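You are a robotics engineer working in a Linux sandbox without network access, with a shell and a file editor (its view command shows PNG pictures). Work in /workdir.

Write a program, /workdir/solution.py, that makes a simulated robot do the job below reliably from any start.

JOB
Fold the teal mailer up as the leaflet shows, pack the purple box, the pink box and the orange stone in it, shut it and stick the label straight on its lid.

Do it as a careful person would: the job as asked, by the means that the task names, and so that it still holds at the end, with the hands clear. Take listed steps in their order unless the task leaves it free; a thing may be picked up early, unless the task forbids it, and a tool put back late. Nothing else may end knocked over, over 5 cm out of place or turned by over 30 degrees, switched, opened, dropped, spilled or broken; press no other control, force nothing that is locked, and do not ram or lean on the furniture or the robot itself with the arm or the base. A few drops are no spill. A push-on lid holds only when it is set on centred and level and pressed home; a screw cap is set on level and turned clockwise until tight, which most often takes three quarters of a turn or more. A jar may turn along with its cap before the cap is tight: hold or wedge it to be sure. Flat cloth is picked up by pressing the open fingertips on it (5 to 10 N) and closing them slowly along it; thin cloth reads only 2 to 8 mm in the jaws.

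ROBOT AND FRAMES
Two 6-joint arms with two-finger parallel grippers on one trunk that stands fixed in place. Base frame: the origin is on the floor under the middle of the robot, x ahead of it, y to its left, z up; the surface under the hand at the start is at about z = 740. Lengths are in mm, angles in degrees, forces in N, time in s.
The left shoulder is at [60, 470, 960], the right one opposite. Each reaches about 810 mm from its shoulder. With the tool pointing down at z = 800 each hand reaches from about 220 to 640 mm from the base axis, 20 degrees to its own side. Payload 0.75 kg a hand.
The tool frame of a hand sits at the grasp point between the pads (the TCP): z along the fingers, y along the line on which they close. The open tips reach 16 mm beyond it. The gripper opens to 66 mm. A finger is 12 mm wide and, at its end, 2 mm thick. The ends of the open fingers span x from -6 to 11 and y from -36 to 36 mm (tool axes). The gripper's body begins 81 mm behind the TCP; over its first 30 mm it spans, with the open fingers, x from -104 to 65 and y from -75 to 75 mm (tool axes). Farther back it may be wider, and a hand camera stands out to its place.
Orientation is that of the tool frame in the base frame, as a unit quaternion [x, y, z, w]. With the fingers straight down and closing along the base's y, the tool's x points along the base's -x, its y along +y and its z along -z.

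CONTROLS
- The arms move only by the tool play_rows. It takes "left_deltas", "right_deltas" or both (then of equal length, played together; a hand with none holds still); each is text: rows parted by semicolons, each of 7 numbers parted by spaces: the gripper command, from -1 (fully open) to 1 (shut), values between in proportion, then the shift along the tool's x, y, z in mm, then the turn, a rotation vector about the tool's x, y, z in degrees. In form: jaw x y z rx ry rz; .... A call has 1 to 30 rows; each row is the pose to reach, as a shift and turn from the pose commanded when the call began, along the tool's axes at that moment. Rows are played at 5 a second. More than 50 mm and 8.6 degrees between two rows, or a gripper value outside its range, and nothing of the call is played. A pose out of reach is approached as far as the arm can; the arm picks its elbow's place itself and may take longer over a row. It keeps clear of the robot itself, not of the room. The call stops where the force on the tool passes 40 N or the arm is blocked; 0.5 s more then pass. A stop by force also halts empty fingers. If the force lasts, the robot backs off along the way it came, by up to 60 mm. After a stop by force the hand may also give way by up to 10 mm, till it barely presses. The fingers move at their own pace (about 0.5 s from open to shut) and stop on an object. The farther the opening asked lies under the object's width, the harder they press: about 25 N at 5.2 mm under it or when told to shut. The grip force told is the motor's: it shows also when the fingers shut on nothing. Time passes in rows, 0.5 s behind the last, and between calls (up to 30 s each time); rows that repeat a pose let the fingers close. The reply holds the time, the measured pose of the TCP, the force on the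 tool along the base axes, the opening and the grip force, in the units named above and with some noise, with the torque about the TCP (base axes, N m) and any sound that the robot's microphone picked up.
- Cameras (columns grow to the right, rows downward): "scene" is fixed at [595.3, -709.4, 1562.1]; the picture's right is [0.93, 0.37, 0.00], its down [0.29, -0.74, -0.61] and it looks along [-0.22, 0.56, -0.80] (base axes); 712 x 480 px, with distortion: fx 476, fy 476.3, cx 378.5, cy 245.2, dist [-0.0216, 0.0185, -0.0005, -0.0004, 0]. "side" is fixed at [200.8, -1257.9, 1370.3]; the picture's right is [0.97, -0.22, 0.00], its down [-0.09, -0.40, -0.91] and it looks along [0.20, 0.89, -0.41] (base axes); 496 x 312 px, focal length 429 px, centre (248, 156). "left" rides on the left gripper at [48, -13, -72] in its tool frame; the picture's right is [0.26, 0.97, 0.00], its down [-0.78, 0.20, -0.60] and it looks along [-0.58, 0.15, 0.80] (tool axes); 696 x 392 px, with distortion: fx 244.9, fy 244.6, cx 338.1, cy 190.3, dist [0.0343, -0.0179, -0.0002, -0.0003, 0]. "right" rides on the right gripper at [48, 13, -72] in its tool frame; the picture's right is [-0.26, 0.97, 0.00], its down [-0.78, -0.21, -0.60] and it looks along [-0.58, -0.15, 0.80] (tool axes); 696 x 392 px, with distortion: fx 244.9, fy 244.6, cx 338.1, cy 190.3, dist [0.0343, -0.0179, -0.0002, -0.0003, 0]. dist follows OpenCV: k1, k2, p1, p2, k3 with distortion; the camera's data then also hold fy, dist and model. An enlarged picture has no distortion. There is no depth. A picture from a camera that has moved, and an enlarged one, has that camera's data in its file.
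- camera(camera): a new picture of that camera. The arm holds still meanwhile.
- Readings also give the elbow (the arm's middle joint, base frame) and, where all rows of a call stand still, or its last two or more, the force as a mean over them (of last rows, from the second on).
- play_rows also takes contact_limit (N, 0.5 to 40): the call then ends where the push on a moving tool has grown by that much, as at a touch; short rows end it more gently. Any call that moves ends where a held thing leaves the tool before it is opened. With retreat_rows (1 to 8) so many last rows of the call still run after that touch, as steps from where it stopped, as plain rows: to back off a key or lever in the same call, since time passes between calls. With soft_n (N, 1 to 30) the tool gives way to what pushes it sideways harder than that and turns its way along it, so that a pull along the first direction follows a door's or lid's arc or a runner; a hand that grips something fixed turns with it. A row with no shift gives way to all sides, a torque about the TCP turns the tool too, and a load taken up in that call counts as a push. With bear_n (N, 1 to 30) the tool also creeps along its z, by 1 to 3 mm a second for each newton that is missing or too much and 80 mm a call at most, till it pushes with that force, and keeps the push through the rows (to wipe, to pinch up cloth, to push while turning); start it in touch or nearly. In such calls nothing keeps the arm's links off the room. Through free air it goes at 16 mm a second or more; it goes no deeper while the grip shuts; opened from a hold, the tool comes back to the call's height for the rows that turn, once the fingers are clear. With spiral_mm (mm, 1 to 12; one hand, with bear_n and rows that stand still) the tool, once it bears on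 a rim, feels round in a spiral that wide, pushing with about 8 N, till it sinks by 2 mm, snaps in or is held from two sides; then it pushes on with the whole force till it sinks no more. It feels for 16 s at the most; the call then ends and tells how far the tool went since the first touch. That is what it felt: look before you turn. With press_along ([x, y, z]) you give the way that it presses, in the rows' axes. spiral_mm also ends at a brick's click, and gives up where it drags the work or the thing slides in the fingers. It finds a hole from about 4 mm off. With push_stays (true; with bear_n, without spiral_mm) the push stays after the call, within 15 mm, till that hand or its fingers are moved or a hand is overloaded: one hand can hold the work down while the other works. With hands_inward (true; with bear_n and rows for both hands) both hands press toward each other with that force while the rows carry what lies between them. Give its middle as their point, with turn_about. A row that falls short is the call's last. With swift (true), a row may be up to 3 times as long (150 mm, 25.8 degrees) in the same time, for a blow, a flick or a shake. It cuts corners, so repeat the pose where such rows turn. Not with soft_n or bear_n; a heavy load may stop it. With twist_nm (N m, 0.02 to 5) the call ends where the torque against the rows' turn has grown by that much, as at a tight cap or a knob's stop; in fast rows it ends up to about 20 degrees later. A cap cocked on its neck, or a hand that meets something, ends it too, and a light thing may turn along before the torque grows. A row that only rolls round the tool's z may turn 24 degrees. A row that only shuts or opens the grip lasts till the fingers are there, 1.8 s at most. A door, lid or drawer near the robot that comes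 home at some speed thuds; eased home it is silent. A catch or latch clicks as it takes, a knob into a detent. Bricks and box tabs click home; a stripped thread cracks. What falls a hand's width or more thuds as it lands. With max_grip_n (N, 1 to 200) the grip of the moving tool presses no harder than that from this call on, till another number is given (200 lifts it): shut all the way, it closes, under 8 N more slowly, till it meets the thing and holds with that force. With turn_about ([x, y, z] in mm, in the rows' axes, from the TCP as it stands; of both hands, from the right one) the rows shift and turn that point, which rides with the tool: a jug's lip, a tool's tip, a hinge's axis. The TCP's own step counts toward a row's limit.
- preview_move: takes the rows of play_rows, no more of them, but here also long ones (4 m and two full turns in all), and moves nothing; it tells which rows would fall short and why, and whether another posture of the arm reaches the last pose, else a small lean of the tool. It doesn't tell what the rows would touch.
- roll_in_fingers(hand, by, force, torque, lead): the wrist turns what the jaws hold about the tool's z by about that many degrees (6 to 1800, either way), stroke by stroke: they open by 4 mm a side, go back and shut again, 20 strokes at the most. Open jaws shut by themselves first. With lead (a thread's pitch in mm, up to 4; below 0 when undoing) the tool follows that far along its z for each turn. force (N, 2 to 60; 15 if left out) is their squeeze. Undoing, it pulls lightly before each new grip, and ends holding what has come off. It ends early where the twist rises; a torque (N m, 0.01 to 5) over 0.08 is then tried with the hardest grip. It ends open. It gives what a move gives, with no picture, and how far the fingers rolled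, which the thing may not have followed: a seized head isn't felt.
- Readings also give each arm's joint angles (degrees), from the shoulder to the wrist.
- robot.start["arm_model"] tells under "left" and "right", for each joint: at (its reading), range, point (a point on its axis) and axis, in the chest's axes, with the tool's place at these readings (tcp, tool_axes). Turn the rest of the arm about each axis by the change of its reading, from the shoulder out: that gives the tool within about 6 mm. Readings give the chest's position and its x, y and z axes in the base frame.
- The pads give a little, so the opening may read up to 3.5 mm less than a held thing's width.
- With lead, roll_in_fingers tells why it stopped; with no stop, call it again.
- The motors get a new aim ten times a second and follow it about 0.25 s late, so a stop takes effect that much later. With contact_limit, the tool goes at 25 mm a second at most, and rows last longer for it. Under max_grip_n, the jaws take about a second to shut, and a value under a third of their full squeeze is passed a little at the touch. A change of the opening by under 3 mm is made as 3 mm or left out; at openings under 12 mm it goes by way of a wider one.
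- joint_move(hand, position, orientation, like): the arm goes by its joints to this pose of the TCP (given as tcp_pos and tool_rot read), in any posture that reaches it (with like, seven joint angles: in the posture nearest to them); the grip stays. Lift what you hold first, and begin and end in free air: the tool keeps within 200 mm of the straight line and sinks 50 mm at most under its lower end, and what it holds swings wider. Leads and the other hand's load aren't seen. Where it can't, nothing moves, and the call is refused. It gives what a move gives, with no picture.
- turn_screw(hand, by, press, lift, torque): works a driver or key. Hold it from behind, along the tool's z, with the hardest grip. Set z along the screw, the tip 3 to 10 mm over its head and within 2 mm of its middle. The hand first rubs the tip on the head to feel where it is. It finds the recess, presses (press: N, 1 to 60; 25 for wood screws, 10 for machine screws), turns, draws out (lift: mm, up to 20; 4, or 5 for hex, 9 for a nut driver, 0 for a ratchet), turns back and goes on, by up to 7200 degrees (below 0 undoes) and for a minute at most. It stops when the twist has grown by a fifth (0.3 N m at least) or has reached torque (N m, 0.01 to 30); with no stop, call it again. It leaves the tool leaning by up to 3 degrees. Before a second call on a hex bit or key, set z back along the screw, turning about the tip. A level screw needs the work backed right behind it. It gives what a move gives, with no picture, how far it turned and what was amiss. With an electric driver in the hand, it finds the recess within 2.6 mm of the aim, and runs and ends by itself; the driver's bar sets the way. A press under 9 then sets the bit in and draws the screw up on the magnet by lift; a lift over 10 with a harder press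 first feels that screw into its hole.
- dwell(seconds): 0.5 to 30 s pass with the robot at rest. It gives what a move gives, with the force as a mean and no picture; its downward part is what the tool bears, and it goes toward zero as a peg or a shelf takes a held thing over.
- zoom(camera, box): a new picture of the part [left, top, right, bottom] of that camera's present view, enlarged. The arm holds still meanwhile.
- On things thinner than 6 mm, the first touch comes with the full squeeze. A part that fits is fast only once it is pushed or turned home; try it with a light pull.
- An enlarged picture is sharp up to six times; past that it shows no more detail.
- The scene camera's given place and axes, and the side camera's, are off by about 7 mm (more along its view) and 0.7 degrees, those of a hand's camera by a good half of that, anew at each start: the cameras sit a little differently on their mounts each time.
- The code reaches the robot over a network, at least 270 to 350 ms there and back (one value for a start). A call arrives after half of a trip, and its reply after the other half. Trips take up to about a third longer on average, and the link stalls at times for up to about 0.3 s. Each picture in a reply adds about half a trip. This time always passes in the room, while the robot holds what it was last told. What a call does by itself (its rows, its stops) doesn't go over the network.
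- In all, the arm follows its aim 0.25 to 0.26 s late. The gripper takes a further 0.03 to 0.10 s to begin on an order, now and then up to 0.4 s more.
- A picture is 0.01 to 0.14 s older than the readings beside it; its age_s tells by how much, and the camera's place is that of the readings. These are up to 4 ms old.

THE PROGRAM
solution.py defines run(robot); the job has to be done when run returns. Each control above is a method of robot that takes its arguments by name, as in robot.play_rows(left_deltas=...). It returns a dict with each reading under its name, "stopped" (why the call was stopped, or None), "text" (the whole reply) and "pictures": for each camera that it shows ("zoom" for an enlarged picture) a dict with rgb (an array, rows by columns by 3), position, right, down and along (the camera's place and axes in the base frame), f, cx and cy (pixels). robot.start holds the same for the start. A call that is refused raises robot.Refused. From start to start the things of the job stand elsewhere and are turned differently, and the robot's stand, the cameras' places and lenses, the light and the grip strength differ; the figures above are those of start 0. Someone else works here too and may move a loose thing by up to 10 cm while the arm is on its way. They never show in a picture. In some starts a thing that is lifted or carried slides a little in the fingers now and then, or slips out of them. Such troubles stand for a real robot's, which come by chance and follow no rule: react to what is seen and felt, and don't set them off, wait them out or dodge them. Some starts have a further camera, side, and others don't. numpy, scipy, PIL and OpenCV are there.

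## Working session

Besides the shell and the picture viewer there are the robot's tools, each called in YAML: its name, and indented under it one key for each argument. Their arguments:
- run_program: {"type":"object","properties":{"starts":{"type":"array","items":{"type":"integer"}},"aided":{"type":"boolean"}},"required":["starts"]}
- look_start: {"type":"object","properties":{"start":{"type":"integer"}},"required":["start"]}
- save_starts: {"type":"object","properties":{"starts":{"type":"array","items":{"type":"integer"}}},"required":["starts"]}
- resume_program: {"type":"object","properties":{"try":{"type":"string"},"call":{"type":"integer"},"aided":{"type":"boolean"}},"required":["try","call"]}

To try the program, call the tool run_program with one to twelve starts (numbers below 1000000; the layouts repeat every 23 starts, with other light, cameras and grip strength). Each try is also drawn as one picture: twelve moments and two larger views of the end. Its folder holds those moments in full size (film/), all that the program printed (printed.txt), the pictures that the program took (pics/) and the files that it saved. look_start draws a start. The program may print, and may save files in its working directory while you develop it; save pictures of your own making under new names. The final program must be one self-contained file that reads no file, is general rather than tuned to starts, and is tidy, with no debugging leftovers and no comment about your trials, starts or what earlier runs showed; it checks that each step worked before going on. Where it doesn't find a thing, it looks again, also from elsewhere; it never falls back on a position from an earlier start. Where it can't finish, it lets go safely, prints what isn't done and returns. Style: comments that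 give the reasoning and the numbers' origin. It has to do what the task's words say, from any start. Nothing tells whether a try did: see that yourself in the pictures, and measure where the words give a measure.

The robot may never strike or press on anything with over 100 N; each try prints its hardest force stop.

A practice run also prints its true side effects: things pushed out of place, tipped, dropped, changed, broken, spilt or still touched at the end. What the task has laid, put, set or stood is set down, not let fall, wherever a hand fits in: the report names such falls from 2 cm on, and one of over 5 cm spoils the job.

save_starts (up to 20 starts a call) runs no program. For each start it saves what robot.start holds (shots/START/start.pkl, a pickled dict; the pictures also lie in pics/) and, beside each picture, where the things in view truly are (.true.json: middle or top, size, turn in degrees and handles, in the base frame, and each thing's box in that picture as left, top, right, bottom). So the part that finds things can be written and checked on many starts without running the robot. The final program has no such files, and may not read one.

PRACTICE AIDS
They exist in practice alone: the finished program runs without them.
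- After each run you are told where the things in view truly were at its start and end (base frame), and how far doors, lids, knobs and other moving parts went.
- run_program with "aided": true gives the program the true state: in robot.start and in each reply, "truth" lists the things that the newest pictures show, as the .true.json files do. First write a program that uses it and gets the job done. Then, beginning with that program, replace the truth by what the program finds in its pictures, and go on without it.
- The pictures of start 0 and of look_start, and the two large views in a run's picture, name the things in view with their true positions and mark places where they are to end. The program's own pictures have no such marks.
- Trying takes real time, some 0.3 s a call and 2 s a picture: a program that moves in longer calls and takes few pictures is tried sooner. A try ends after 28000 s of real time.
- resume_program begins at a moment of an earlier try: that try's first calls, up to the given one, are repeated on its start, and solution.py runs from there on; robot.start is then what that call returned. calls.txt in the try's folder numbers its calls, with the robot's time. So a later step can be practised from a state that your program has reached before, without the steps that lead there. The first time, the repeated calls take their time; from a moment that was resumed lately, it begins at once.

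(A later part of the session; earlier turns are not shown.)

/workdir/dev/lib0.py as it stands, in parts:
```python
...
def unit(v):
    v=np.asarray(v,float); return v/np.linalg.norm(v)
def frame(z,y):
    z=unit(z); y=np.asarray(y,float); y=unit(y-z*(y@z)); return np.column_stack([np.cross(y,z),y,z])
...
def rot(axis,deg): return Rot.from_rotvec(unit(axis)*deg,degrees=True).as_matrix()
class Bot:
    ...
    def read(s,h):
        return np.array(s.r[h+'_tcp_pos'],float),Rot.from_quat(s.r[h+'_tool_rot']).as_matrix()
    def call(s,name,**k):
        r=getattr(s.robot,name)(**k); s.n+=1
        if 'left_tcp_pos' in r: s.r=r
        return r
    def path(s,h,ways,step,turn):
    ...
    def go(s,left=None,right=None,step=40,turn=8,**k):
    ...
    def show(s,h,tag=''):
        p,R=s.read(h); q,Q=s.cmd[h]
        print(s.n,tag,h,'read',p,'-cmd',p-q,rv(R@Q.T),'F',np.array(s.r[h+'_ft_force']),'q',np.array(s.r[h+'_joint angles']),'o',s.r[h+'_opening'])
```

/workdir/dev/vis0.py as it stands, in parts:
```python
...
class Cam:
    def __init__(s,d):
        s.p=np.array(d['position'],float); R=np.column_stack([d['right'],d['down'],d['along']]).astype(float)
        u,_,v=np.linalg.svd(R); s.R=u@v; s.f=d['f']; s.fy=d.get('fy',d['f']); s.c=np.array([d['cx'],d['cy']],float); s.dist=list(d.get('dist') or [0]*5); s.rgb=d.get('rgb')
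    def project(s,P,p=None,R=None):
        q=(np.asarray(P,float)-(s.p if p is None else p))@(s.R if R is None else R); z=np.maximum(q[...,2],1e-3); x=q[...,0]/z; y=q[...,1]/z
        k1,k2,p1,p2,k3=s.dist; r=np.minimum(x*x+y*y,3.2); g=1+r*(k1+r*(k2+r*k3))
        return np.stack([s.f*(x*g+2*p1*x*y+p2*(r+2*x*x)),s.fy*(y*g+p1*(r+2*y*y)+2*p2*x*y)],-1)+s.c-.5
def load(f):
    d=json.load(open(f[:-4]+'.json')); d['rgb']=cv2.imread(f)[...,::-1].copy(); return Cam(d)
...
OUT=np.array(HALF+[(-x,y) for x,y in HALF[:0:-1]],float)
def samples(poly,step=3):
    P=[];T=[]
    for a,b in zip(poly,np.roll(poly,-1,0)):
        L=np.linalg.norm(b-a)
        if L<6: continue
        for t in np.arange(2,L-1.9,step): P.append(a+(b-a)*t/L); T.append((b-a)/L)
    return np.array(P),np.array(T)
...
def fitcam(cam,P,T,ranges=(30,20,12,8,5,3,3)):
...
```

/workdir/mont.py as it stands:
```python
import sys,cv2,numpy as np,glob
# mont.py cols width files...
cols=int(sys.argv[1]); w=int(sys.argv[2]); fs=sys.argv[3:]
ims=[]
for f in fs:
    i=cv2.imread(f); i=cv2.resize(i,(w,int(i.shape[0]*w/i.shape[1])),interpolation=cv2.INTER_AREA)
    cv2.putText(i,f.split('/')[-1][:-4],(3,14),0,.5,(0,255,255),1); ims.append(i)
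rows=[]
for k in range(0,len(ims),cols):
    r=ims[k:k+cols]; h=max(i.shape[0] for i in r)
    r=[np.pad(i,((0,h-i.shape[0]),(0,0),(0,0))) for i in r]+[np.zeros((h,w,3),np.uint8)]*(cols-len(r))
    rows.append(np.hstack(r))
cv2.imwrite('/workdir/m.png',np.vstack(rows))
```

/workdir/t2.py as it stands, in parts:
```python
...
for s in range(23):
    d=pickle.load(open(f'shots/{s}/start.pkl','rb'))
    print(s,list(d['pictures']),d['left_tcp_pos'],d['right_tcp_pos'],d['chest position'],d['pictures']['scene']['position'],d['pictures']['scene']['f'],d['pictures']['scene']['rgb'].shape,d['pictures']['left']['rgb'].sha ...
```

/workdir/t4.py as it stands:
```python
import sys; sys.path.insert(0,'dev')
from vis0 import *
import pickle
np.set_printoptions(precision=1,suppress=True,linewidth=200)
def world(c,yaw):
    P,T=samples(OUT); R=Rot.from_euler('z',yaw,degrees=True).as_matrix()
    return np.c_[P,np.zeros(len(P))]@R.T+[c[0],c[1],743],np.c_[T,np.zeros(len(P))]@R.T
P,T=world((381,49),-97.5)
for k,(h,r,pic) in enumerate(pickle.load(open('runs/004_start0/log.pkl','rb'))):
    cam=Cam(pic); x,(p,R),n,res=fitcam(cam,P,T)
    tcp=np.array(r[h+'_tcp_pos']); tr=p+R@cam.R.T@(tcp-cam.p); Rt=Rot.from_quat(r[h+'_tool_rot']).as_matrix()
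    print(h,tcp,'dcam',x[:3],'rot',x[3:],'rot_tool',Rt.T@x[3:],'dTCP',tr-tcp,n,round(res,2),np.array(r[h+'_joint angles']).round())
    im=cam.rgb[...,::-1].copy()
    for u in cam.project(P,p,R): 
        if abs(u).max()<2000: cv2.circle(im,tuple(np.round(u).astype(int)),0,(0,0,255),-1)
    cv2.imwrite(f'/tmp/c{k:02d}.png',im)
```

View /workdir/m.png

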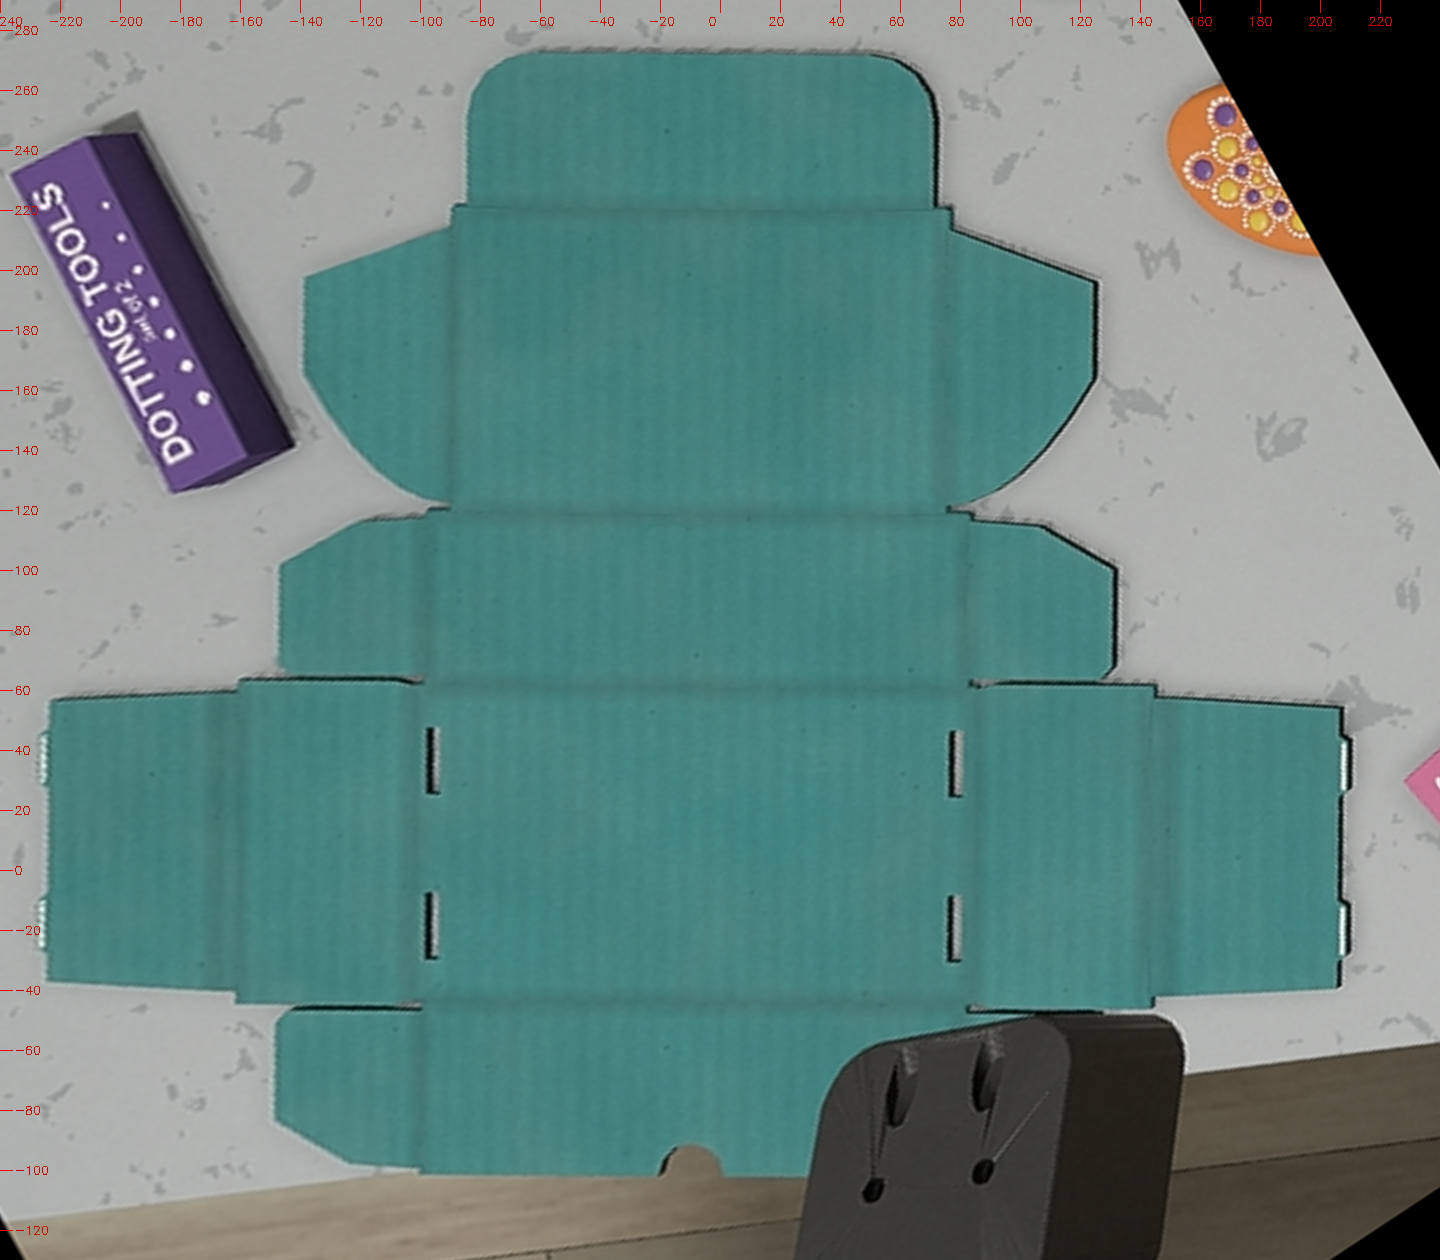

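```bash
cd /workdir; sed -i "s/list(d.get('dist') or \[0\]\*5)/list(d.get('dist',[0]*5))/" dev/vis0.py; python3 t4.py; python3 mont.py 2 696 /tmp/c03.png /tmp/c04.png /tmp/c07.png /tmp/c10.png
```

```text
left [331.2  98.2 994.4] dcam [ 3.1 -1.   9.1] rot [-0.8  0.6  2.5] rot_tool [ 0.8  0.6 -2.5] dTCP [1.8 0.2 8.4] 296 0.04 [54. 21.  0. 73.  0. 86. 54.]
left [ 392.2   65.7 1002.4] dcam [6.1 0.5 9. ] rot [-0.5  0.6  2.2] rot_tool [ 1.1  0.6 -2. ] dTCP [4.8 0.9 8.6] 293 0.05 [ 46.  55.   0.  13.  13. 122.  52.]
left [415.4 125.6 970.1] dcam [ 7.2 -0.1  7.1] rot [0.1 0.6 2.3] rot_tool [ 0.9  0.6 -2.1] dTCP [5.8 0.6 7. ] 276 0.03 [ 38.  48.   0.  35.  17. 116.  44.]
left [322.6  64.3 890.8] dcam [ 2.3 -0.6  7.9] rot [-0.8  0.5  2.6] rot_tool [ 0.8  0.5 -2.6] dTCP [1.1 0.5 7.3] 275 0.06 [57. 30.  0. 80. -1. 70. 58.]
left [325.8  64.6 840.9] dcam [3.6 2.9 7.9] rot [-0.7  1.1  2.6] rot_tool [ 0.6 -0.1 -2.8] dTCP [3.1 4.3 7.1] 287 0.47 [ 51.  24.   0. 104.  28.  34.  29.]
left [375.1  64.5 851. ] dcam [1.9 2.7 7.1] rot [-0.4  1.2  2.3] rot_tool [ 0.1 -0.4 -2.6] dTCP [4.  3.1 7.3] 183 0.04 [ 45.  28.   0.  96.  29.  39. -65.]
left [379.5   1.8 825.1] dcam [-1.3  5.2  5.9] rot [-0.1  1.7  2.5] rot_tool [-0.6  0.4 -2.9] dTCP [2.  6.3 5.3] 201 0.02 [  49.   35.    0.   99.   81.   20. -112.]
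left [373.1 166.3 889. ] dcam [-2.4  1.1  6.8] rot [-0.6  0.   2.6] rot_tool [ 0.1 -0.6 -2.6] dTCP [-0.3  0.9  7.3] 311 0.25 [ 44.  21.   0.  94.  -1.  64. -45.]
right [326.6 -41.1 998.7] dcam [ 3.6 -2.  -5.5] rot [-4.1 -4.1  3.4] rot_tool [ 4.1 -4.1 -3.4] dTCP [ 9.6 -4.  -0.8] 286 0.07 [58. 31.  0. 57. -0. 92. 58.]
right [328.5 -39.9 905.9] dcam [ 3.7 -2.8 -5.3] rot [-4.1 -3.9  4.9] rot_tool [ 4.1 -3.9 -5. ] dTCP [ 9.6 -3.4 -0.9] 246 0.03 [58. 33.  0. 70. -0. 76. 58.]
right [330.3  20.5 854.5] dcam [-2.4 -0.7 -9.3] rot [-3.9 -4.3  6.1] rot_tool [ 3.9 -1.1 -7.4] dTCP [ 0.6 -0.2 -7. ] 248 0.36 [56. 34.  0. 84. 22. 42. 42.]
right [378.9  20.4 851.2] dcam [ 3.3  7.8 -3.3] rot [-3.3 -4.2  5.9] rot_tool [ 1.2  3.4 -7.1] dTCP [-1.   6.1 -6.9] 196 0.06 [ 52.  40.   0.  74.  22.  47. -51.]
right [381.5  81.9 825.8] dcam [-1.5  9.2 -2.8] rot [-2.9 -4.6  6.5] rot_tool [-1.3  1.7 -8.2] dTCP [-9.7 10.4 -5.6] 187 0.04 [ 55.  45.   0.  78.  52.  22. -76.]
```

```bash
cd /workdir; cat > dev/kin0.py <<'E'
import numpy as np
from scipy.spatial.transform import Rotation as Rot
IDX=[0,1,3,4,5,6]
def rodr(a,t):
    K=np.array([[0,-a[2],a[1]],[a[2],0,-a[0]],[-a[1],a[0],0]]); return np.eye(3)+np.sin(t)*K+(1-np.cos(t))*K@K
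class Kin:
    def __init__(s,m,chest):
        s.at=np.array(m['at'])[IDX]; s.pt=np.array(m['point'])[IDX]+chest; s.ax=np.array(m['axis'])[IDX]; s.ax/=np.linalg.norm(s.ax,axis=1)[:,None]
        s.tcp=np.array(m['tcp'])+chest; u,_,v=np.linalg.svd(np.array(m['tool_axes']).T); s.R=u@v; s.range=np.array(m['range'])[IDX]
    def fk(s,q):
        R=np.eye(3); t=np.zeros(3); P=[];A=[]
        for i in range(6):
            P.append(R@s.pt[i]+t); A.append(R@s.ax[i]); Q=rodr(s.ax[i],np.radians(q[i]-s.at[i])); t=t+R@(s.pt[i]-Q@s.pt[i]); R=R@Q
        return R@s.tcp+t,R@s.R,np.array(P),np.array(A)
    def ik(s,p,R,q):
        q=np.array(q,float)
        for _ in range(60):
            t,Q,P,A=s.fk(q); e=np.r_[p-t,200*Rot.from_matrix(R@Q.T).as_rotvec()]
            if abs(e).max()<.2: break
            J=np.vstack([np.cross(A,t-P).T,200*A.T]); d=np.degrees(np.linalg.solve(J.T@J+100*np.eye(6),J.T@e)); q=np.clip(q+d*min(1,20/abs(d).max()),*s.range.T)
        return q,np.linalg.norm(e)
E
cat > solution.py <<'E'
import sys; sys.path.insert(0,'/workdir/dev')
from lib0 import *
from vis0 import *
from kin0 import *
def run(robot):
    b=Bot(robot); log=[]
    D=frame([0,0,-1],[0,1,0]); rng=np.random.default_rng(0)
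    M=[t for t in robot.start['truth'] if t['name']=='teal mailer'][0]; c=np.array(M['centre'])
    b.go(right=[([330,-400,1030],D)],left=[([330,400,1030],D)])
    for h,sg in (('left',1),('right',-1)):
        K=Kin(robot.start['arm_model'][h],robot.start['chest position']); n=0
        while n<22:
            p=np.r_[c[:2]+rng.uniform(-1,1,2)*[60,100]+[0,sg*40],rng.uniform(800,900)]
            z=np.array([rng.uniform(-.7,.9),-sg*rng.uniform(-.3,1.3),-1]); a=rng.uniform(-40,170)
            R=frame(z,[0,1,0])@rot([0,0,1],sg*a)
            q0=np.array(b.r[h+'_joint angles'])[IDX]
            q,e=K.ik(p,R,q0)
            if e>1 or q[4]<15 or q[2]<25 or abs(q[5])>150 or abs(q[3])>100: continue
            look=R@np.array([-.45,0,.85])
            if look[2]>-.55: continue
            b.go(**{h:[(p,R)]})
            if n%3==0: b.go(**{h:[(p,R,[-1,0,1][n//3%3])]*3})
            r=b.call('camera',camera=h); log.append((h,{k:v for k,v in b.r.items() if k!='pictures'},r['pictures'][h],b.cmd[h])); n+=1
        b.go(**{h:[([330,sg*150,950],D,-1),([330,sg*400,1030],D)]})
    pickle.dump((log,robot.start),open('log.pkl','wb'))
    sc=Cam(robot.start['pictures']['scene'])
    p=np.array([330,-200,950.]); v=unit(p-sc.p); u=sc.project(p+[0,0,60])
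    if sc.p[2]<1400:
      for jaw,R in [(-1,frame(np.cross(v,[1,0,0]) ,[1,0,0])),(1,frame(np.cross(v,[1,0,0]),[1,0,0])),(1,frame(np.cross(v,[1,0,0]),v))]:
        if R[2,2]>0: R=R@np.diag([-1,1,-1])
        b.go(right=[(p,R,jaw)]*3); b.show('right')
        u=sc.project(p-R[:,2]*70); b.call('zoom',camera='scene',box=[int(u[0]-150),int(u[1]-110),int(u[0]+150),int(u[1]+110)])
E
```

```text
(no output)
```

run_program:
  starts: [8]
  aided: true

```text
start 8: the program ran to its end; ended at 189 s after 113 calls; force stops 0; side effects: none; picture: runs/005_start8/film.png
truly, at the start (base frame, mm): teal mailer middle [323.0, 133.0, 741.0], turned -91.0 degrees; purple box middle [458.0, 416.0, 748.0], turned 160.0 degrees; teal mailer inside top [327.0, 133.0, 743.0], turned -91.0 degrees; pink box middle [297.0, -286.0, 748.0], turned -3.0 degrees; orange stone middle [535.0, -92.0, 749.0], turned 90.0 degrees; label middle [421.0, -211.0, 815.0], turned -90.0 degrees; teal mailer right inner wall middle [320.0, -53.0, 741.0], turned to 0.0 degrees (shut 90.0, open 0.0); label feeder middle [458.0, -211.0, 777.0], turned -90.0 degrees; teal mailer right wall top middle [321.0, -21.0, 741.0], turned to 0.0 degrees (shut 90.0, open 0.0); teal mailer left back ear middle [405.0, 245.0, 741.0], turned to 0.0 degrees (shut 90.0, open 0.0); teal mailer back wall middle [405.0, 132.0, 741.0], turned to -0.0 degrees (shut 90.0, open 0.0); teal mailer left outer wall middle [325.0, 256.0, 741.0], turned to -0.0 degrees (shut 90.0, open 0.0); teal mailer right outer wall middle [321.0, 11.0, 741.0], turned to -0.0 degrees (shut 90.0, open 0.0); teal mailer left wall top middle [325.0, 288.0, 741.0], turned to 0.0 degrees (shut 90.0, open 0.0); teal mailer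 left lid wing middle [487.0, 234.0, 741.0], turned to 0.0 degrees (shut 90.0, open 0.0); teal mailer right back ear middle [402.0, 19.0, 741.0], turned to 0.0 degrees (shut 90.0, open 0.0)
truly, at the end (base frame, mm): teal mailer middle [323.0, 133.0, 741.0], turned -91.0 degrees; purple box middle [458.0, 416.0, 748.0], turned 160.0 degrees; teal mailer inside top [327.0, 133.0, 743.0], turned -91.0 degrees; pink box middle [297.0, -286.0, 748.0], turned -3.0 degrees; orange stone middle [535.0, -92.0, 749.0], turned 90.0 degrees; label middle [421.0, -211.0, 815.0], turned -90.0 degrees; label feeder middle [458.0, -211.0, 777.0], turned -90.0 degrees; teal mailer right inner wall middle [320.0, -53.0, 741.0], turned to 0.0 degrees (shut 90.0, open 0.0); teal mailer right wall top middle [321.0, -21.0, 741.0], turned to 0.0 degrees (shut 90.0, open 0.0); teal mailer right back ear middle [402.0, 19.0, 741.0], turned to 0.0 degrees (shut 90.0, open 0.0); teal mailer right outer wall middle [321.0, 11.0, 741.0], turned to -0.0 degrees (shut 90.0, open 0.0); teal mailer right lid wing middle [484.0, 28.0, 741.0], turned to 0.0 degrees (shut 90.0, open 0.0); teal mailer right front ear middle [241.0, 22.0, 741.0], turned to -0.0 degrees (shut 90.0, open 0.0); teal mailer back wall middle [405.0, 132.0, 741.0], turned to -0.0 degrees (shut 90.0, open 0.0); teal mailer lid middle [485.0, 131.0, 741.0], turned to -0.0 degrees (shut 90.0, open 0.0); teal mailer left inner wall middle [326.0, 320.0, 741.0], turned to 0.0 degrees (shut 90.0, open 0.0)
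truly, parts that move: teal mailer right inner wall turns from 90 (shut) to 0 (open) degrees: 0 at the start, 0 to 0 on the way, 0 at the end; teal mailer right wall top turns from 90 (shut) to 0 (open) degrees: 0 at the start, 0 to 0 on the way, 0 at the end; teal mailer left back ear turns from 90 (shut) to 0 (open) degrees: 0 at the start, 0 to 0 on the way, 0 at the end; teal mailer back wall turns from 90 (shut) to 0 (open) degrees: -0 at the start, -0 to -0 on the way, -0 at the end; teal mailer left outer wall turns from 90 (shut) to 0 (open) degrees: -0 at the start, -0 to -0 on the way, -0 at the end; teal mailer right outer wall turns from 90 (shut) to 0 (open) degrees: -0 at the start, -0 to -0 on the way, -0 at the end; teal mailer left wall top turns from 90 (shut) to 0 (open) degrees: 0 at the start, 0 to 0 on the way, 0 at the end; teal mailer left lid wing turns from 90 (shut) to 0 (open) degrees: 0 at the start, 0 to 0 on the way, 0 at the end
108  right read [ 409.9 -123.4  857.8] -cmd [ 79.9  76.6 -92.2] [64.2 65.  73.6] F [ 4.8  3.4 -0.5] q [ 35.3  70.6   0.   20.3  29.5 125.   43.1] o 66.0
110  right read [ 409.5 -122.8  858. ] -cmd [ 79.5  77.2 -92. ] [63.9 65.1 73.6] F [ 2.2  1.5 -0.8] q [ 35.4  70.8   0.   20.   29.5 125.2  43.3] o 0.0
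112  right read [ 409.  -122.9  858.7] -cmd [ 79.   77.1 -91.3] [64.2 65.2 73.2] F [-2.3 -0.9  0.8] q [ 35.4  71.    0.   19.5  29.7 125.6 -34.7] o 0.0
```

```bash
cd /workdir; ls runs/005_start8/pics/*zoom.png; python3 mont.py 3 520 runs/005_start8/pics/*zoom.png $(ls runs/005_start8/pics/*_left.png | sed -n '2p;5p;8p')
```

```text
runs/005_start8/pics/135_zoom.png
runs/005_start8/pics/137_zoom.png
runs/005_start8/pics/139_zoom.png
```

View /workdir/m.png

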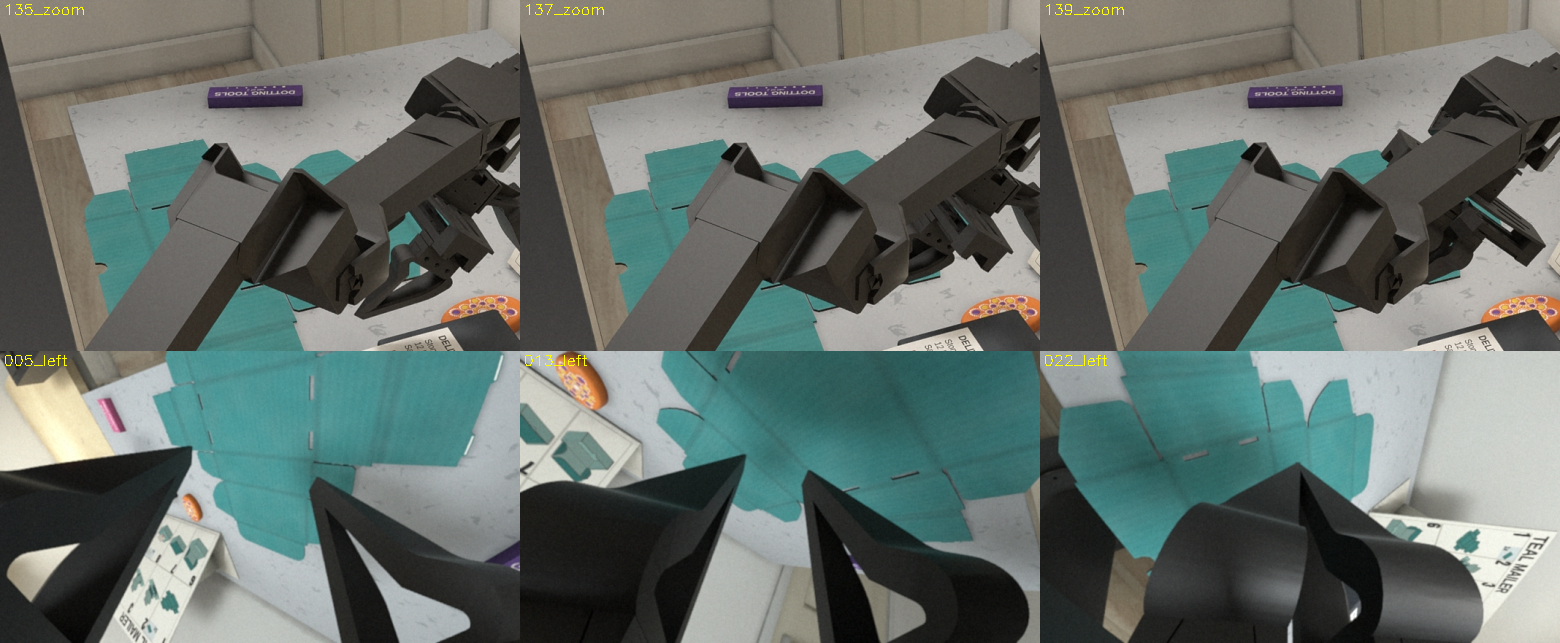

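```bash
cd /workdir; cat > t5.py <<'E'
import sys; sys.path.insert(0,'dev')
from vis0 import *
from kin0 import *
import pickle
np.set_printoptions(precision=1,suppress=True,linewidth=200)
def world(c,yaw):
    P,T=samples(OUT); R=Rot.from_euler('z',yaw,degrees=True).as_matrix()
    return np.c_[P,np.zeros(len(P))]@R.T+[c[0],c[1],743],np.c_[T,np.zeros(len(P))]@R.T
P,T=world((323,133),-90.8)
log,start=pickle.load(open('runs/005_start8/log.pkl','rb')); out=[]
for k,(h,r,pic,cmd) in enumerate(log):
    cam=Cam(pic); x,(p,R),n,res=fitcam(cam,P,T,(40,30,20,20,12,12,8,8,5,5,3,3,3))
    tcp=np.array(r[h+'_tcp_pos']); tr=p+R@cam.R.T@(tcp-cam.p); Rt=Rot.from_quat(r[h+'_tool_rot']).as_matrix()
    q=np.array(r[h+'_joint angles'])[IDX]; K=Kin(start['arm_model'][h],start['chest position']); t,Q,_,_=K.fk(q)
    if k%2==0: print(h[0],tcp.round(),'rot',x[3:],'dTCP',tr-tcp,n,round(res,2),q.round(),'fk',t-tcp, 'sag',tcp-cmd[0])
    out.append((h,q,tcp,Rt,cam.p,cam.R,p,R,n,res))
pickle.dump((out,start['arm_model']),open('/tmp/cal8.pkl','wb'))
E
python3 t5.py
```

```text
l [323. 250. 898.] rot [-2.1 -0.5 -0.3] dTCP [1.  0.6 2.3] 293 0.05 [ 22.   3. 127.  42.  52. -30.] fk [-0.2  0.1  0.1] sag [ 1.4 -1.1  4.1]
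l [275. 238. 877.] rot [-2.1 -1.   0.3] dTCP [ 5.6 -1.2  5.3] 279 0.48 [ 19.   7. 137.  64.  57.   6.] fk [0.4 0.2 0.2] sag [ 2.2 -1.6 -1.8]
l [311. 114. 812.] rot [-0.4  0.8 -0.4] dTCP [ 2.1  4.6 -2.3] 170 0.02 [ 57.  22. 112. -11.  30. -36.] fk [-0.4 -0.1 -0. ] sag [-0.5  0.8  3.2]
l [315. 217. 876.] rot [0.6 1.2 0.5] dTCP [ 1.8 11.  -2.5] 187 0.46 [ 64.   7. 130. -57.  45.  -4.] fk [-0.3 -0.1 -0.2] sag [ 2.  -3.   4.9]
l [351. 176. 894.] rot [-2.2  0.1 -0.4] dTCP [ 7.8 -4.8  7.2] 271 0.46 [ 24.  23. 107.  55.  70.  32.] fk [-0.3 -0.3  0.2] sag [-2.7  0.3  1. ]
l [269. 144. 813.] rot [ 0.2  0.8 -0.2] dTCP [ 3.2  6.3 -2.3] 221 0.02 [ 65.  16. 124. -32.  27. -16.] fk [-0.2  0.4  0. ] sag [ 4.5 -2.2  5. ]
l [321. 266. 876.] rot [-2.1  0.3 -0.4] dTCP [-0.3  2.2  0.6] 171 0.04 [  30.   10.  116.   14.   62. -118.] fk [-0.1  0.1 -0.3] sag [-0.4 -1.8 -2. ]
l [326.  90. 899.] rot [-0.8  2.3 -1.1] dTCP [-0.7  6.3 -2.2] 183 0.42 [ 62.  31.  78. -18.  80. -53.] fk [-0.1  0.3 -0.1] sag [ 0.3 -0.8  0.8]
l [287. 146. 811.] rot [0.7 1.4 0.5] dTCP [-1.3  5.7 -3.4] 159 0.07 [ 68.  24. 114. -37.  46.  54.] fk [-0.6 -0.3 -0. ] sag [ 2.9 -4.3  4.9]
l [343. 136. 872.] rot [-1.4  0.4 -0.5] dTCP [4.9 0.7 0.3] 182 0.03 [  41.   14.  114.   33.   36. -110.] fk [-0.5 -0.6 -0.3] sag [-1.1 -0.5  1.4]
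l [350. 229. 877.] rot [-1.9 -1.   0.2] dTCP [ 3.7 -0.7  5.3] 288 0.46 [ 18.  14. 124.  60.  55. -26.] fk [0.3 0.2 0.4] sag [ 2.4 -1.6 -2.8]
r [351. 163. 813.] rot [ 2.  -0.5 -0.5] dTCP [-9.7  9.4  6.4] 166 0.05 [  65.   55.   61.    6.   16. -116.] fk [-0.5  0.4  0.3] sag [-1.6 -0.4 -0.6]
r [373.  88. 887.] rot [ 1.6 -0.9 -0.2] dTCP [-2.4 13.   4.2] 223 0.02 [ 66.  55.  39. -18.  70. -53.] fk [-0.5  0.  -0.3] sag [ 0.5 -0.3  0.2]
r [318. 109. 812.] rot [1.7 0.7 1.1] dTCP [-12.9  10.7   2.9] 143 0.03 [ 72.  46.  80. -67.  22. -14.] fk [-0.   0.  -0.3] sag [ 4.5 -1.5 -0.7]
r [352.  80. 844.] rot [-0.  -0.4 -1.4] dTCP [ 2.6  1.  -4.5] 114 0.02 [50. 55. 54. 47. 64. 22.] fk [-0.3  0.2 -0.2] sag [ -1.9  -1.1 -15.2]
r [348.  56. 805.] rot [ 1.3 -0.2 -0.6] dTCP [-1.1  5.4  6.3] 119 0.04 [ 65.  47.  70. -17.  43.  44.] fk [0.4 0.  0.4] sag [  1.4  -2.2 -12.3]
r [328.  80. 812.] rot [-0.5 -0.2 -1.2] dTCP [ 1.8 -1.1 -6.7] 111 0.02 [52. 49. 76. 70. 44. 18.] fk [ 0.4 -0.1  0.4] sag [2.1 1.5 8.2]
r [337.  38. 825.] rot [ 0.3 -1.7 -1.4] dTCP [-0.5  7.8 -2. ] 175 0.04 [ 53.  71.  20.  26.  99. -40.] fk [ 0.3 -0.1  0.1] sag [62.3 43.7 -7.5]
r [341.  36. 834.] rot [ 0.2 -1.8 -1.4] dTCP [-0.2  7.5 -2.3] 186 0.05 [ 52.  71.  17.  27. 101. -31.] fk [-0.  -0.1  0.3] sag [ -5.4 -74.  -39.4]
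r [338.  14. 827.] rot [ 0.9 -2.1 -2.5] dTCP [-11.4   2.3   0.3] 148 0.32 [  49.   70.   25.   34.  102. -147.] fk [0.1 0.1 0.3] sag [  10.  -101.3  -34.4]
r [346. -82. 817.] rot [ 1.2 -2.3 -1. ] dTCP [-7.2  8.4 -1.8] 163 0.45 [  53.   46.   67.    2.   82. -110.] fk [0.1 0.3 0.4] sag [  64.5 -114.6  -26.3]
r [363. -62. 839.] rot [-0.9 -1.3 -1.2] dTCP [-0.   2.9 -7.8] 242 0.46 [ 38.  60.  49.  45. 102.  -4.] fk [-0.1 -0.3 -0.5] sag [  63.3 -101.5  -26.4]
```

```bash
cd /workdir; cat > t6.py <<'E'
import sys; sys.path.insert(0,'dev')
from vis0 import *
from kin0 import *
import pickle
np.set_printoptions(precision=2,suppress=True,linewidth=200)
out,am=pickle.load(open('/tmp/cal8.pkl','rb'))
def torques(K,q):
    t,R,P,A=K.fk(q); g=np.array([0,0,-9.81e-3])
    ms=[(1,.8,(P[1]+P[2])/2+(P[2]-P[1])*.2),(2,.75,(P[2]+P[4])/2),(4,.1,P[4]),(5,.65,t-R[:,2]*110-R[:,0]*10)]
    return np.array([sum(A[i]@np.cross(c-P[i],m*g) for j,m,c in ms if j>=i) for i in range(6)])
for h in ('left','right'):
    K=Kin(am[h],[0,0,960]); D=[o for o in out if o[0]==h]; TQ=[torques(K,o[1]) for o in D]
    for mode in ('off','off+flex','off+flex+play','all'):
        def res(x):
            r=[]
            for (h_,q,tcp,Rt,cp,cR,p,R,n,_),tq in zip(D,TQ):
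                dq=x[:6].copy()
                if 'flex' in mode or mode=='all': dq+=x[12:18]*tq
                if 'play' in mode or mode=='all': dq+=x[18:24]*np.tanh(tq/.1)
                t0,Q0,_,_=K.fk(q); t,Q,_,_=K.fk(q+dq); dR=Q@Q0.T; t=tcp+t-t0; Q=dR@Rt
                if mode=='all':
                    B=Rot.from_rotvec(x[27:30],degrees=True).as_matrix(); t=K.pt[0]+B@(t-K.pt[0])+x[24:27]; Q=B@Q
                pc=t+Q@(Rt.T@(cp-tcp)+x[6:9]); Rc=Q@Rot.from_rotvec(x[9:12],degrees=True).as_matrix()@Rt.T@cR
                r.append(np.r_[pc-p,3*Rot.from_matrix(Rc@R.T).as_rotvec(degrees=True)])
            return np.r_[np.ravel(r),x*.05]
        s=least_squares(res,np.zeros(30),loss='soft_l1'); r=s.fun[:-30].reshape(-1,6)
        print(h,mode,'rms',np.sqrt((r**2).mean(0))/[1,1,1,3,3,3],'med',np.median(abs(r),0)/[1,1,1,3,3,3]); print('   ',s.x[:6],s.x[6:12],s.x[12:18],s.x[18:24],s.x[24:])
    print(np.c_[r[::2],np.array(TQ)[::2]].round(1))
E
python3 t6.py; sed -n '80,100p' runs/005_start8/calls.txt | cut -c1-100 | grep -v camera | head -5
```

```text
left off rms [1.91 2.38 0.97 0.37 0.38 0.29] med [0.82 1.84 0.52 0.36 0.26 0.2 ]
    [-0.93 -0.06 -0.12  2.15  0.53 -7.98] [ 0.4  -5.74  1.93 -0.22  0.   -5.34] [0. 0. 0. 0. 0. 0.] [0. 0. 0. 0. 0. 0.] [0. 0. 0. 0. 0. 0.]
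left off+flex rms [1.91 2.31 0.99 0.36 0.38 0.25] med [0.84 1.81 0.47 0.2  0.21 0.19]
    [-0.96  0.02 -0.31  2.2   0.46 -8.67] [ 0.17 -6.34  1.83 -0.22 -0.03 -5.98] [ 0.   -0.01  0.08  0.57 -1.21  3.17] [0. 0. 0. 0. 0. 0.] [0. 0. 0. 0. 0. 0.]
left off+flex+play rms [1.95 2.25 1.   0.36 0.36 0.26] med [0.92 1.75 0.46 0.23 0.21 0.18]
    [-0.96  0.01 -0.17  2.16  0.45 -7.95] [ 0.39 -5.6   1.83 -0.26 -0.03 -5.26] [-0.   -0.01  0.1  -1.98 -2.92 -1.53] [ 0.    0.01 -0.17  0.55  0.35  0.42] [0. 0. 0. 0. 0. 0.]
left all rms [1.82 2.18 0.83 0.28 0.31 0.22] med [1.06 1.23 0.43 0.12 0.13 0.16]
    [-2.69 -0.09 -0.17  2.05  0.62 -1.61] [ 2.17 -0.68  2.37 -0.24  0.02  0.58] [ 0.    0.01 -0.03 -1.35 -0.57 -0.84] [-0.   -0.09 -0.17  0.34  0.07  0.49] [ 1.36  3.94 -1.18 -0.13  0.14 -2.22]
[[ 0.8 -1.9  0.8  0.9  0.4  0.2  0.   4.2  2.7 -0.2 -0.   0. ]
 [ 0.3 -1.3  0.1  0.2  0.2 -0.2  0.   3.9  2.  -0.2 -0.3  0. ]
 [-0.7  0.4  0.2  0.  -0.2  0.8  0.   6.   2.6  0.   0.2 -0. ]
 [ 0.2 -1.6 -0.6  0.2 -0.7 -0.2  0.   4.3  2.4  0.2 -0.1 -0. ]
 [-4.8  3.1 -0.6 -1.3 -1.9  1.   0.   6.   2.5 -0.3 -0.2  0. ]
 [-1.3  0.2 -0.4 -0.3 -0.4  1.4  0.   5.1  2.3  0.1  0.1 -0. ]
 [ 2.6 -0.8 -1.2 -0.2  0.7 -0.6  0.   4.8  2.6 -0.1 -0.1  0. ]
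 [-0.9 -0.4  0.4  0.3  0.   0.7  0.   7.2  3.1  0.1 -0.1 -0. ]
 [ 0.3  1.  -0.2 -0.6  0.  -0.6  0.   5.8  2.3  0.2 -0.1 -0. ]
 [-1.6  1.5 -0.2 -0.5 -0.9  0.   0.   5.5  2.8 -0.2  0.1 -0. ]
 [ 0.6 -0.4 -0.7 -0.1  0.2 -0.1  0.   5.   2.4 -0.3 -0.2  0. ]]
right off rms [1.47 3.29 1.14 0.35 0.29 0.26] med [0.53 2.19 0.56 0.18 0.23 0.07]
    [  0.49  -1.23   1.69  -0.35  -2.2  -19.75] [-11.89  10.73   4.06   0.24   0.44  20.92] [0. 0. 0. 0. 0. 0.] [0. 0. 0. 0. 0. 0.] [0. 0. 0. 0. 0. 0.]
right off+flex rms [1.43 3.13 0.85 0.37 0.25 0.23] med [0.54 2.12 0.5  0.22 0.16 0.11]
    [  0.46  -3.12   3.89  -0.19  -2.19 -29.81] [-16.76  16.65   4.49   0.19   0.46  30.91] [-0.    0.2  -0.67  0.92  0.79 -1.47] [0. 0. 0. 0. 0. 0.] [0. 0. 0. 0. 0. 0.]
right off+flex+play rms [1.43 3.12 0.85 0.37 0.25 0.23] med [0.56 2.11 0.5  0.23 0.17 0.12]
    [  0.46  -1.55   1.92  -0.17  -2.21 -28.75] [-16.18  16.07   4.49   0.2    0.47  29.85] [-0.    0.2  -0.65  1.06  1.24 -0.37] [-0.   -1.55  1.92 -0.03 -0.12 -0.12] [0. 0. 0. 0. 0. 0.]
right all rms [1.09 1.02 0.85 0.19 0.21 0.23] med [0.51 0.37 0.49 0.12 0.19 0.09]
    [-0.4   0.74 -0.32 -0.2  -1.81  0.53] [-6.52 -3.63  4.29  0.29  0.47  0.34] [-0.   -0.07 -0.12  0.74  1.65  0.39] [-0.    0.74 -0.32  0.09 -0.28  0.37] [-7.38 -4.36  8.11  0.04  0.1   0.48]
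[[-0.4 -1.1  0.9 -0.4 -0.9 -0.6  0.   9.   3.4 -0.1  0.4 -0. ]
 [-1.2 -1.4 -0.6  0.8 -0.5 -0.1  0.   9.1  3.5  0.1  0.2 -0. ]
 [ 0.   1.9  1.6 -0.6 -0.  -1.1  0.   8.3  3.1  0.1  0.1 -0. ]
 [ 0.8  0.3  0.3 -0.2 -0.6  0.1  0.   9.   3.3 -0.3  0.   0. ]
 [ 4.1 -1.1 -1.7  0.9  0.7  0.7  0.   8.5  3.2  0.1  0.2  0. ]
 [ 0.3 -0.3  0.6 -0.3 -0.2  0.   0.   8.3  3.  -0.3 -0.1  0. ]
 [-0.4  0.2 -0.2  0.   0.4 -0.1  0.   9.4  3.3 -0.3 -0.   0. ]
 [ 0.1 -0.1 -0.4  0.2  0.9 -0.3  0.   9.4  3.3 -0.3 -0.   0. ]
 [ 0.9  2.5  1.1 -0.4  1.2  1.9  0.   9.2  3.1 -0.3 -0.2 -0. ]
 [ 1.2 -0.3 -1.2  0.3  1.2  1.   0.   8.1  2.9 -0.1 -0.2  0. ]
 [-0.4 -0.2 -1.1  0.   0.1  0.   0.   8.8  2.9 -0.4 -0.2  0. ]]
81 145.8 s play_rows
83 147.5 s play_rows
84 149.2 s play_rows
86 150.7 s play_rows
88 152.5 s play_rows
```

```bash
cd /workdir; cat > t7.py <<'E'
import sys; sys.path.insert(0,'dev')
from vis0 import *
import pickle
ims=[]
for s in range(23):
    d=pickle.load(open(f'shots/{s}/start.pkl','rb')); cam=Cam(d['pictures']['scene'])
    Y,X=np.meshgrid(np.arange(700,-800,-4.),np.arange(900,100,-4.))
    uv=cam.project(np.stack([X,Y,X*0+740],-1)); im=cv2.remap(cam.rgb,uv[...,0].astype('f4'),uv[...,1].astype('f4'),cv2.INTER_LINEAR)[...,::-1].copy()
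    for x in range(200,900,100): cv2.line(im,(0,(900-x)//4),(8 if x%500 else 16,(900-x)//4),(0,0,255))
    for y in range(-700,700,100): cv2.line(im,((700-y)//4,199),((700-y)//4,192 if y else 180),(0,0,255))
    cv2.circle(im,(175,(900-350)//4),2,(0,0,255),-1)
    cv2.putText(im,str(s),(20,16),0,.6,(0,255,255),2); ims.append(im)
ims.append(im*0)
cv2.imwrite('m.png',np.vstack([np.hstack(ims[i*4:i*4+4]) for i in range(6)]))
E
python3 t7.py
```

```text
(no output)
```

View /workdir/m.png

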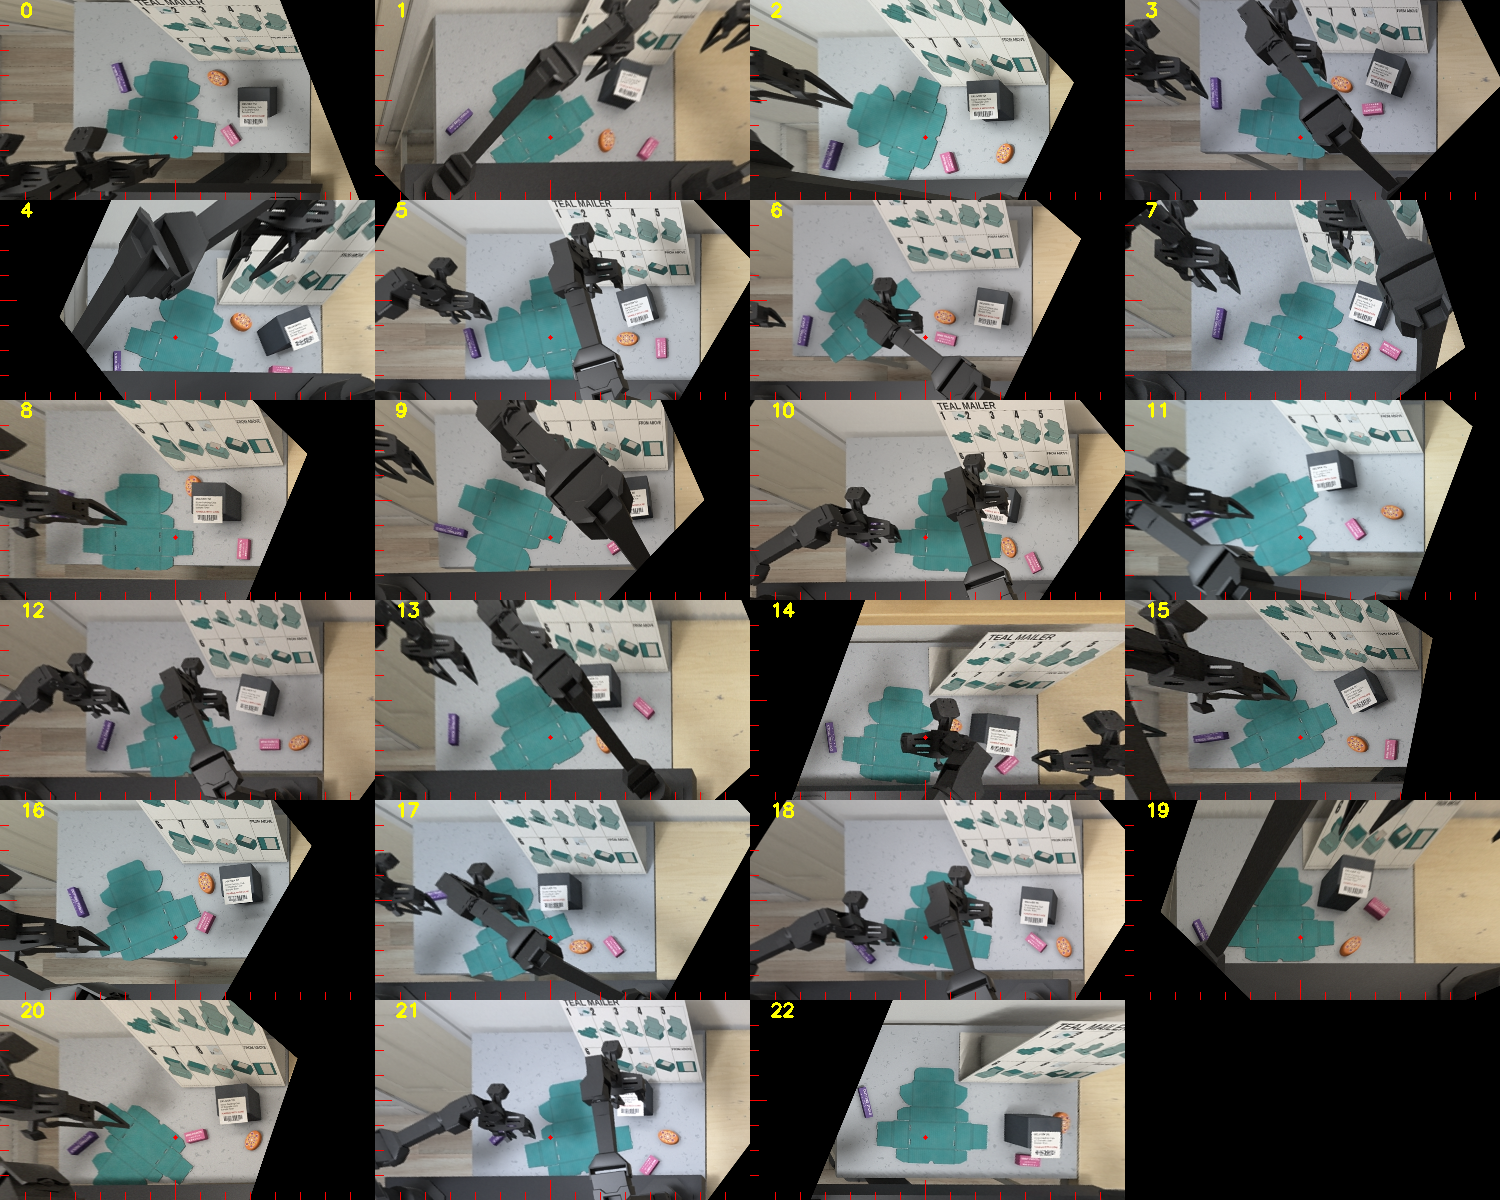

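```bash
cd /workdir; cat > solution.py <<'E'
import sys; sys.path.insert(0,'/workdir/dev')
from lib0 import *
from vis0 import *
from kin0 import *
def run(robot):
    b=Bot(robot); log=[]
    D=frame([0,0,-1],[0,1,0]); rng=np.random.default_rng(0)
    RL=frame([.2,-.6,-1],[0,1,0]); RR=frame([.2,.6,-1],[0,1,0])
    c={'left':np.array([370,130,830.]),'right':np.array([370,-90,830.])}; R0={'left':RL,'right':RR}
    b.go(left=[(c['left'],RL)],right=[(c['right'],RR)])
    def rec(): log.append(({k:v for k,v in b.r.items() if k!='pictures'},dict(b.cmd)))
    rec()
    for ax in range(3):
        for v in [3,6,9,12,15,18,15,12,9,6,3,0,-3,-6,-3,0]:
            b.go(**{h:[(c[h]+np.eye(3)[ax]*v,R0[h])] for h in c}); rec()
    b.call('dwell',seconds=3); rec()
    for i in range(40):
        b.go(step=[40,10][i%2],**{h:[(c[h]+rng.uniform(-30,30,3),rot(rng.normal(size=3),8)@R0[h])] for h in c}); rec()
    pickle.dump((log,robot.start),open('log.pkl','wb'))
    f=open('out.txt','w')
    def T(r): print(b.n,[ (k,v) for k,v in r.items() if not any(k.startswith(x) for x in('left_','right_','chest','pictures','text'))],file=f)
    # gripper shape from the other hand's camera
    p=np.array([330,0,930.])
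    b.go(right=[([330,-150,930],frame([0,1,-.3],[1,0,0])@rot([0,0,1],180))])
    for jaw,y in [(-1,[0,1,0]),(1,[0,1,0]),(1,[1,0,0])]:
        b.go(left=[([330,60,930],frame([0,0,-1],y),jaw)]*3); r=b.call('camera',camera='right')
    b.go(right=[([330,-250,930],RR)],left=[([330,100,800],D,1)])
    # press on the blank
    for z in (765,760,755,750,745,740,735):
        r=b.go(left=[([330,100,z],D,1)]); b.show('left')
    b.go(left=[([330,100,790],D,1)]); b.show('left')
    r=b.go(left=[([330,100,730],D,1)],contact_limit=4); b.show('left','cl'); T(r); print(r['text'],file=f)
    b.cmd['left']=b.read('left')
    r=b.go(left=[(b.cmd['left'][0]+[0,0,30],b.cmd['left'][1],1)]); b.show('left')
    r=b.go(left=[([330,-250,900],D,1)]); b.show('left'); T(r); print(r['text'],file=f)
    b.cmd['left']=b.read('left')
    r=b.go(left=[(b.cmd['left'][0]+[0,30,0],b.cmd['left'][1],1)]); b.show('left')
E
```

```text
(no output)
```

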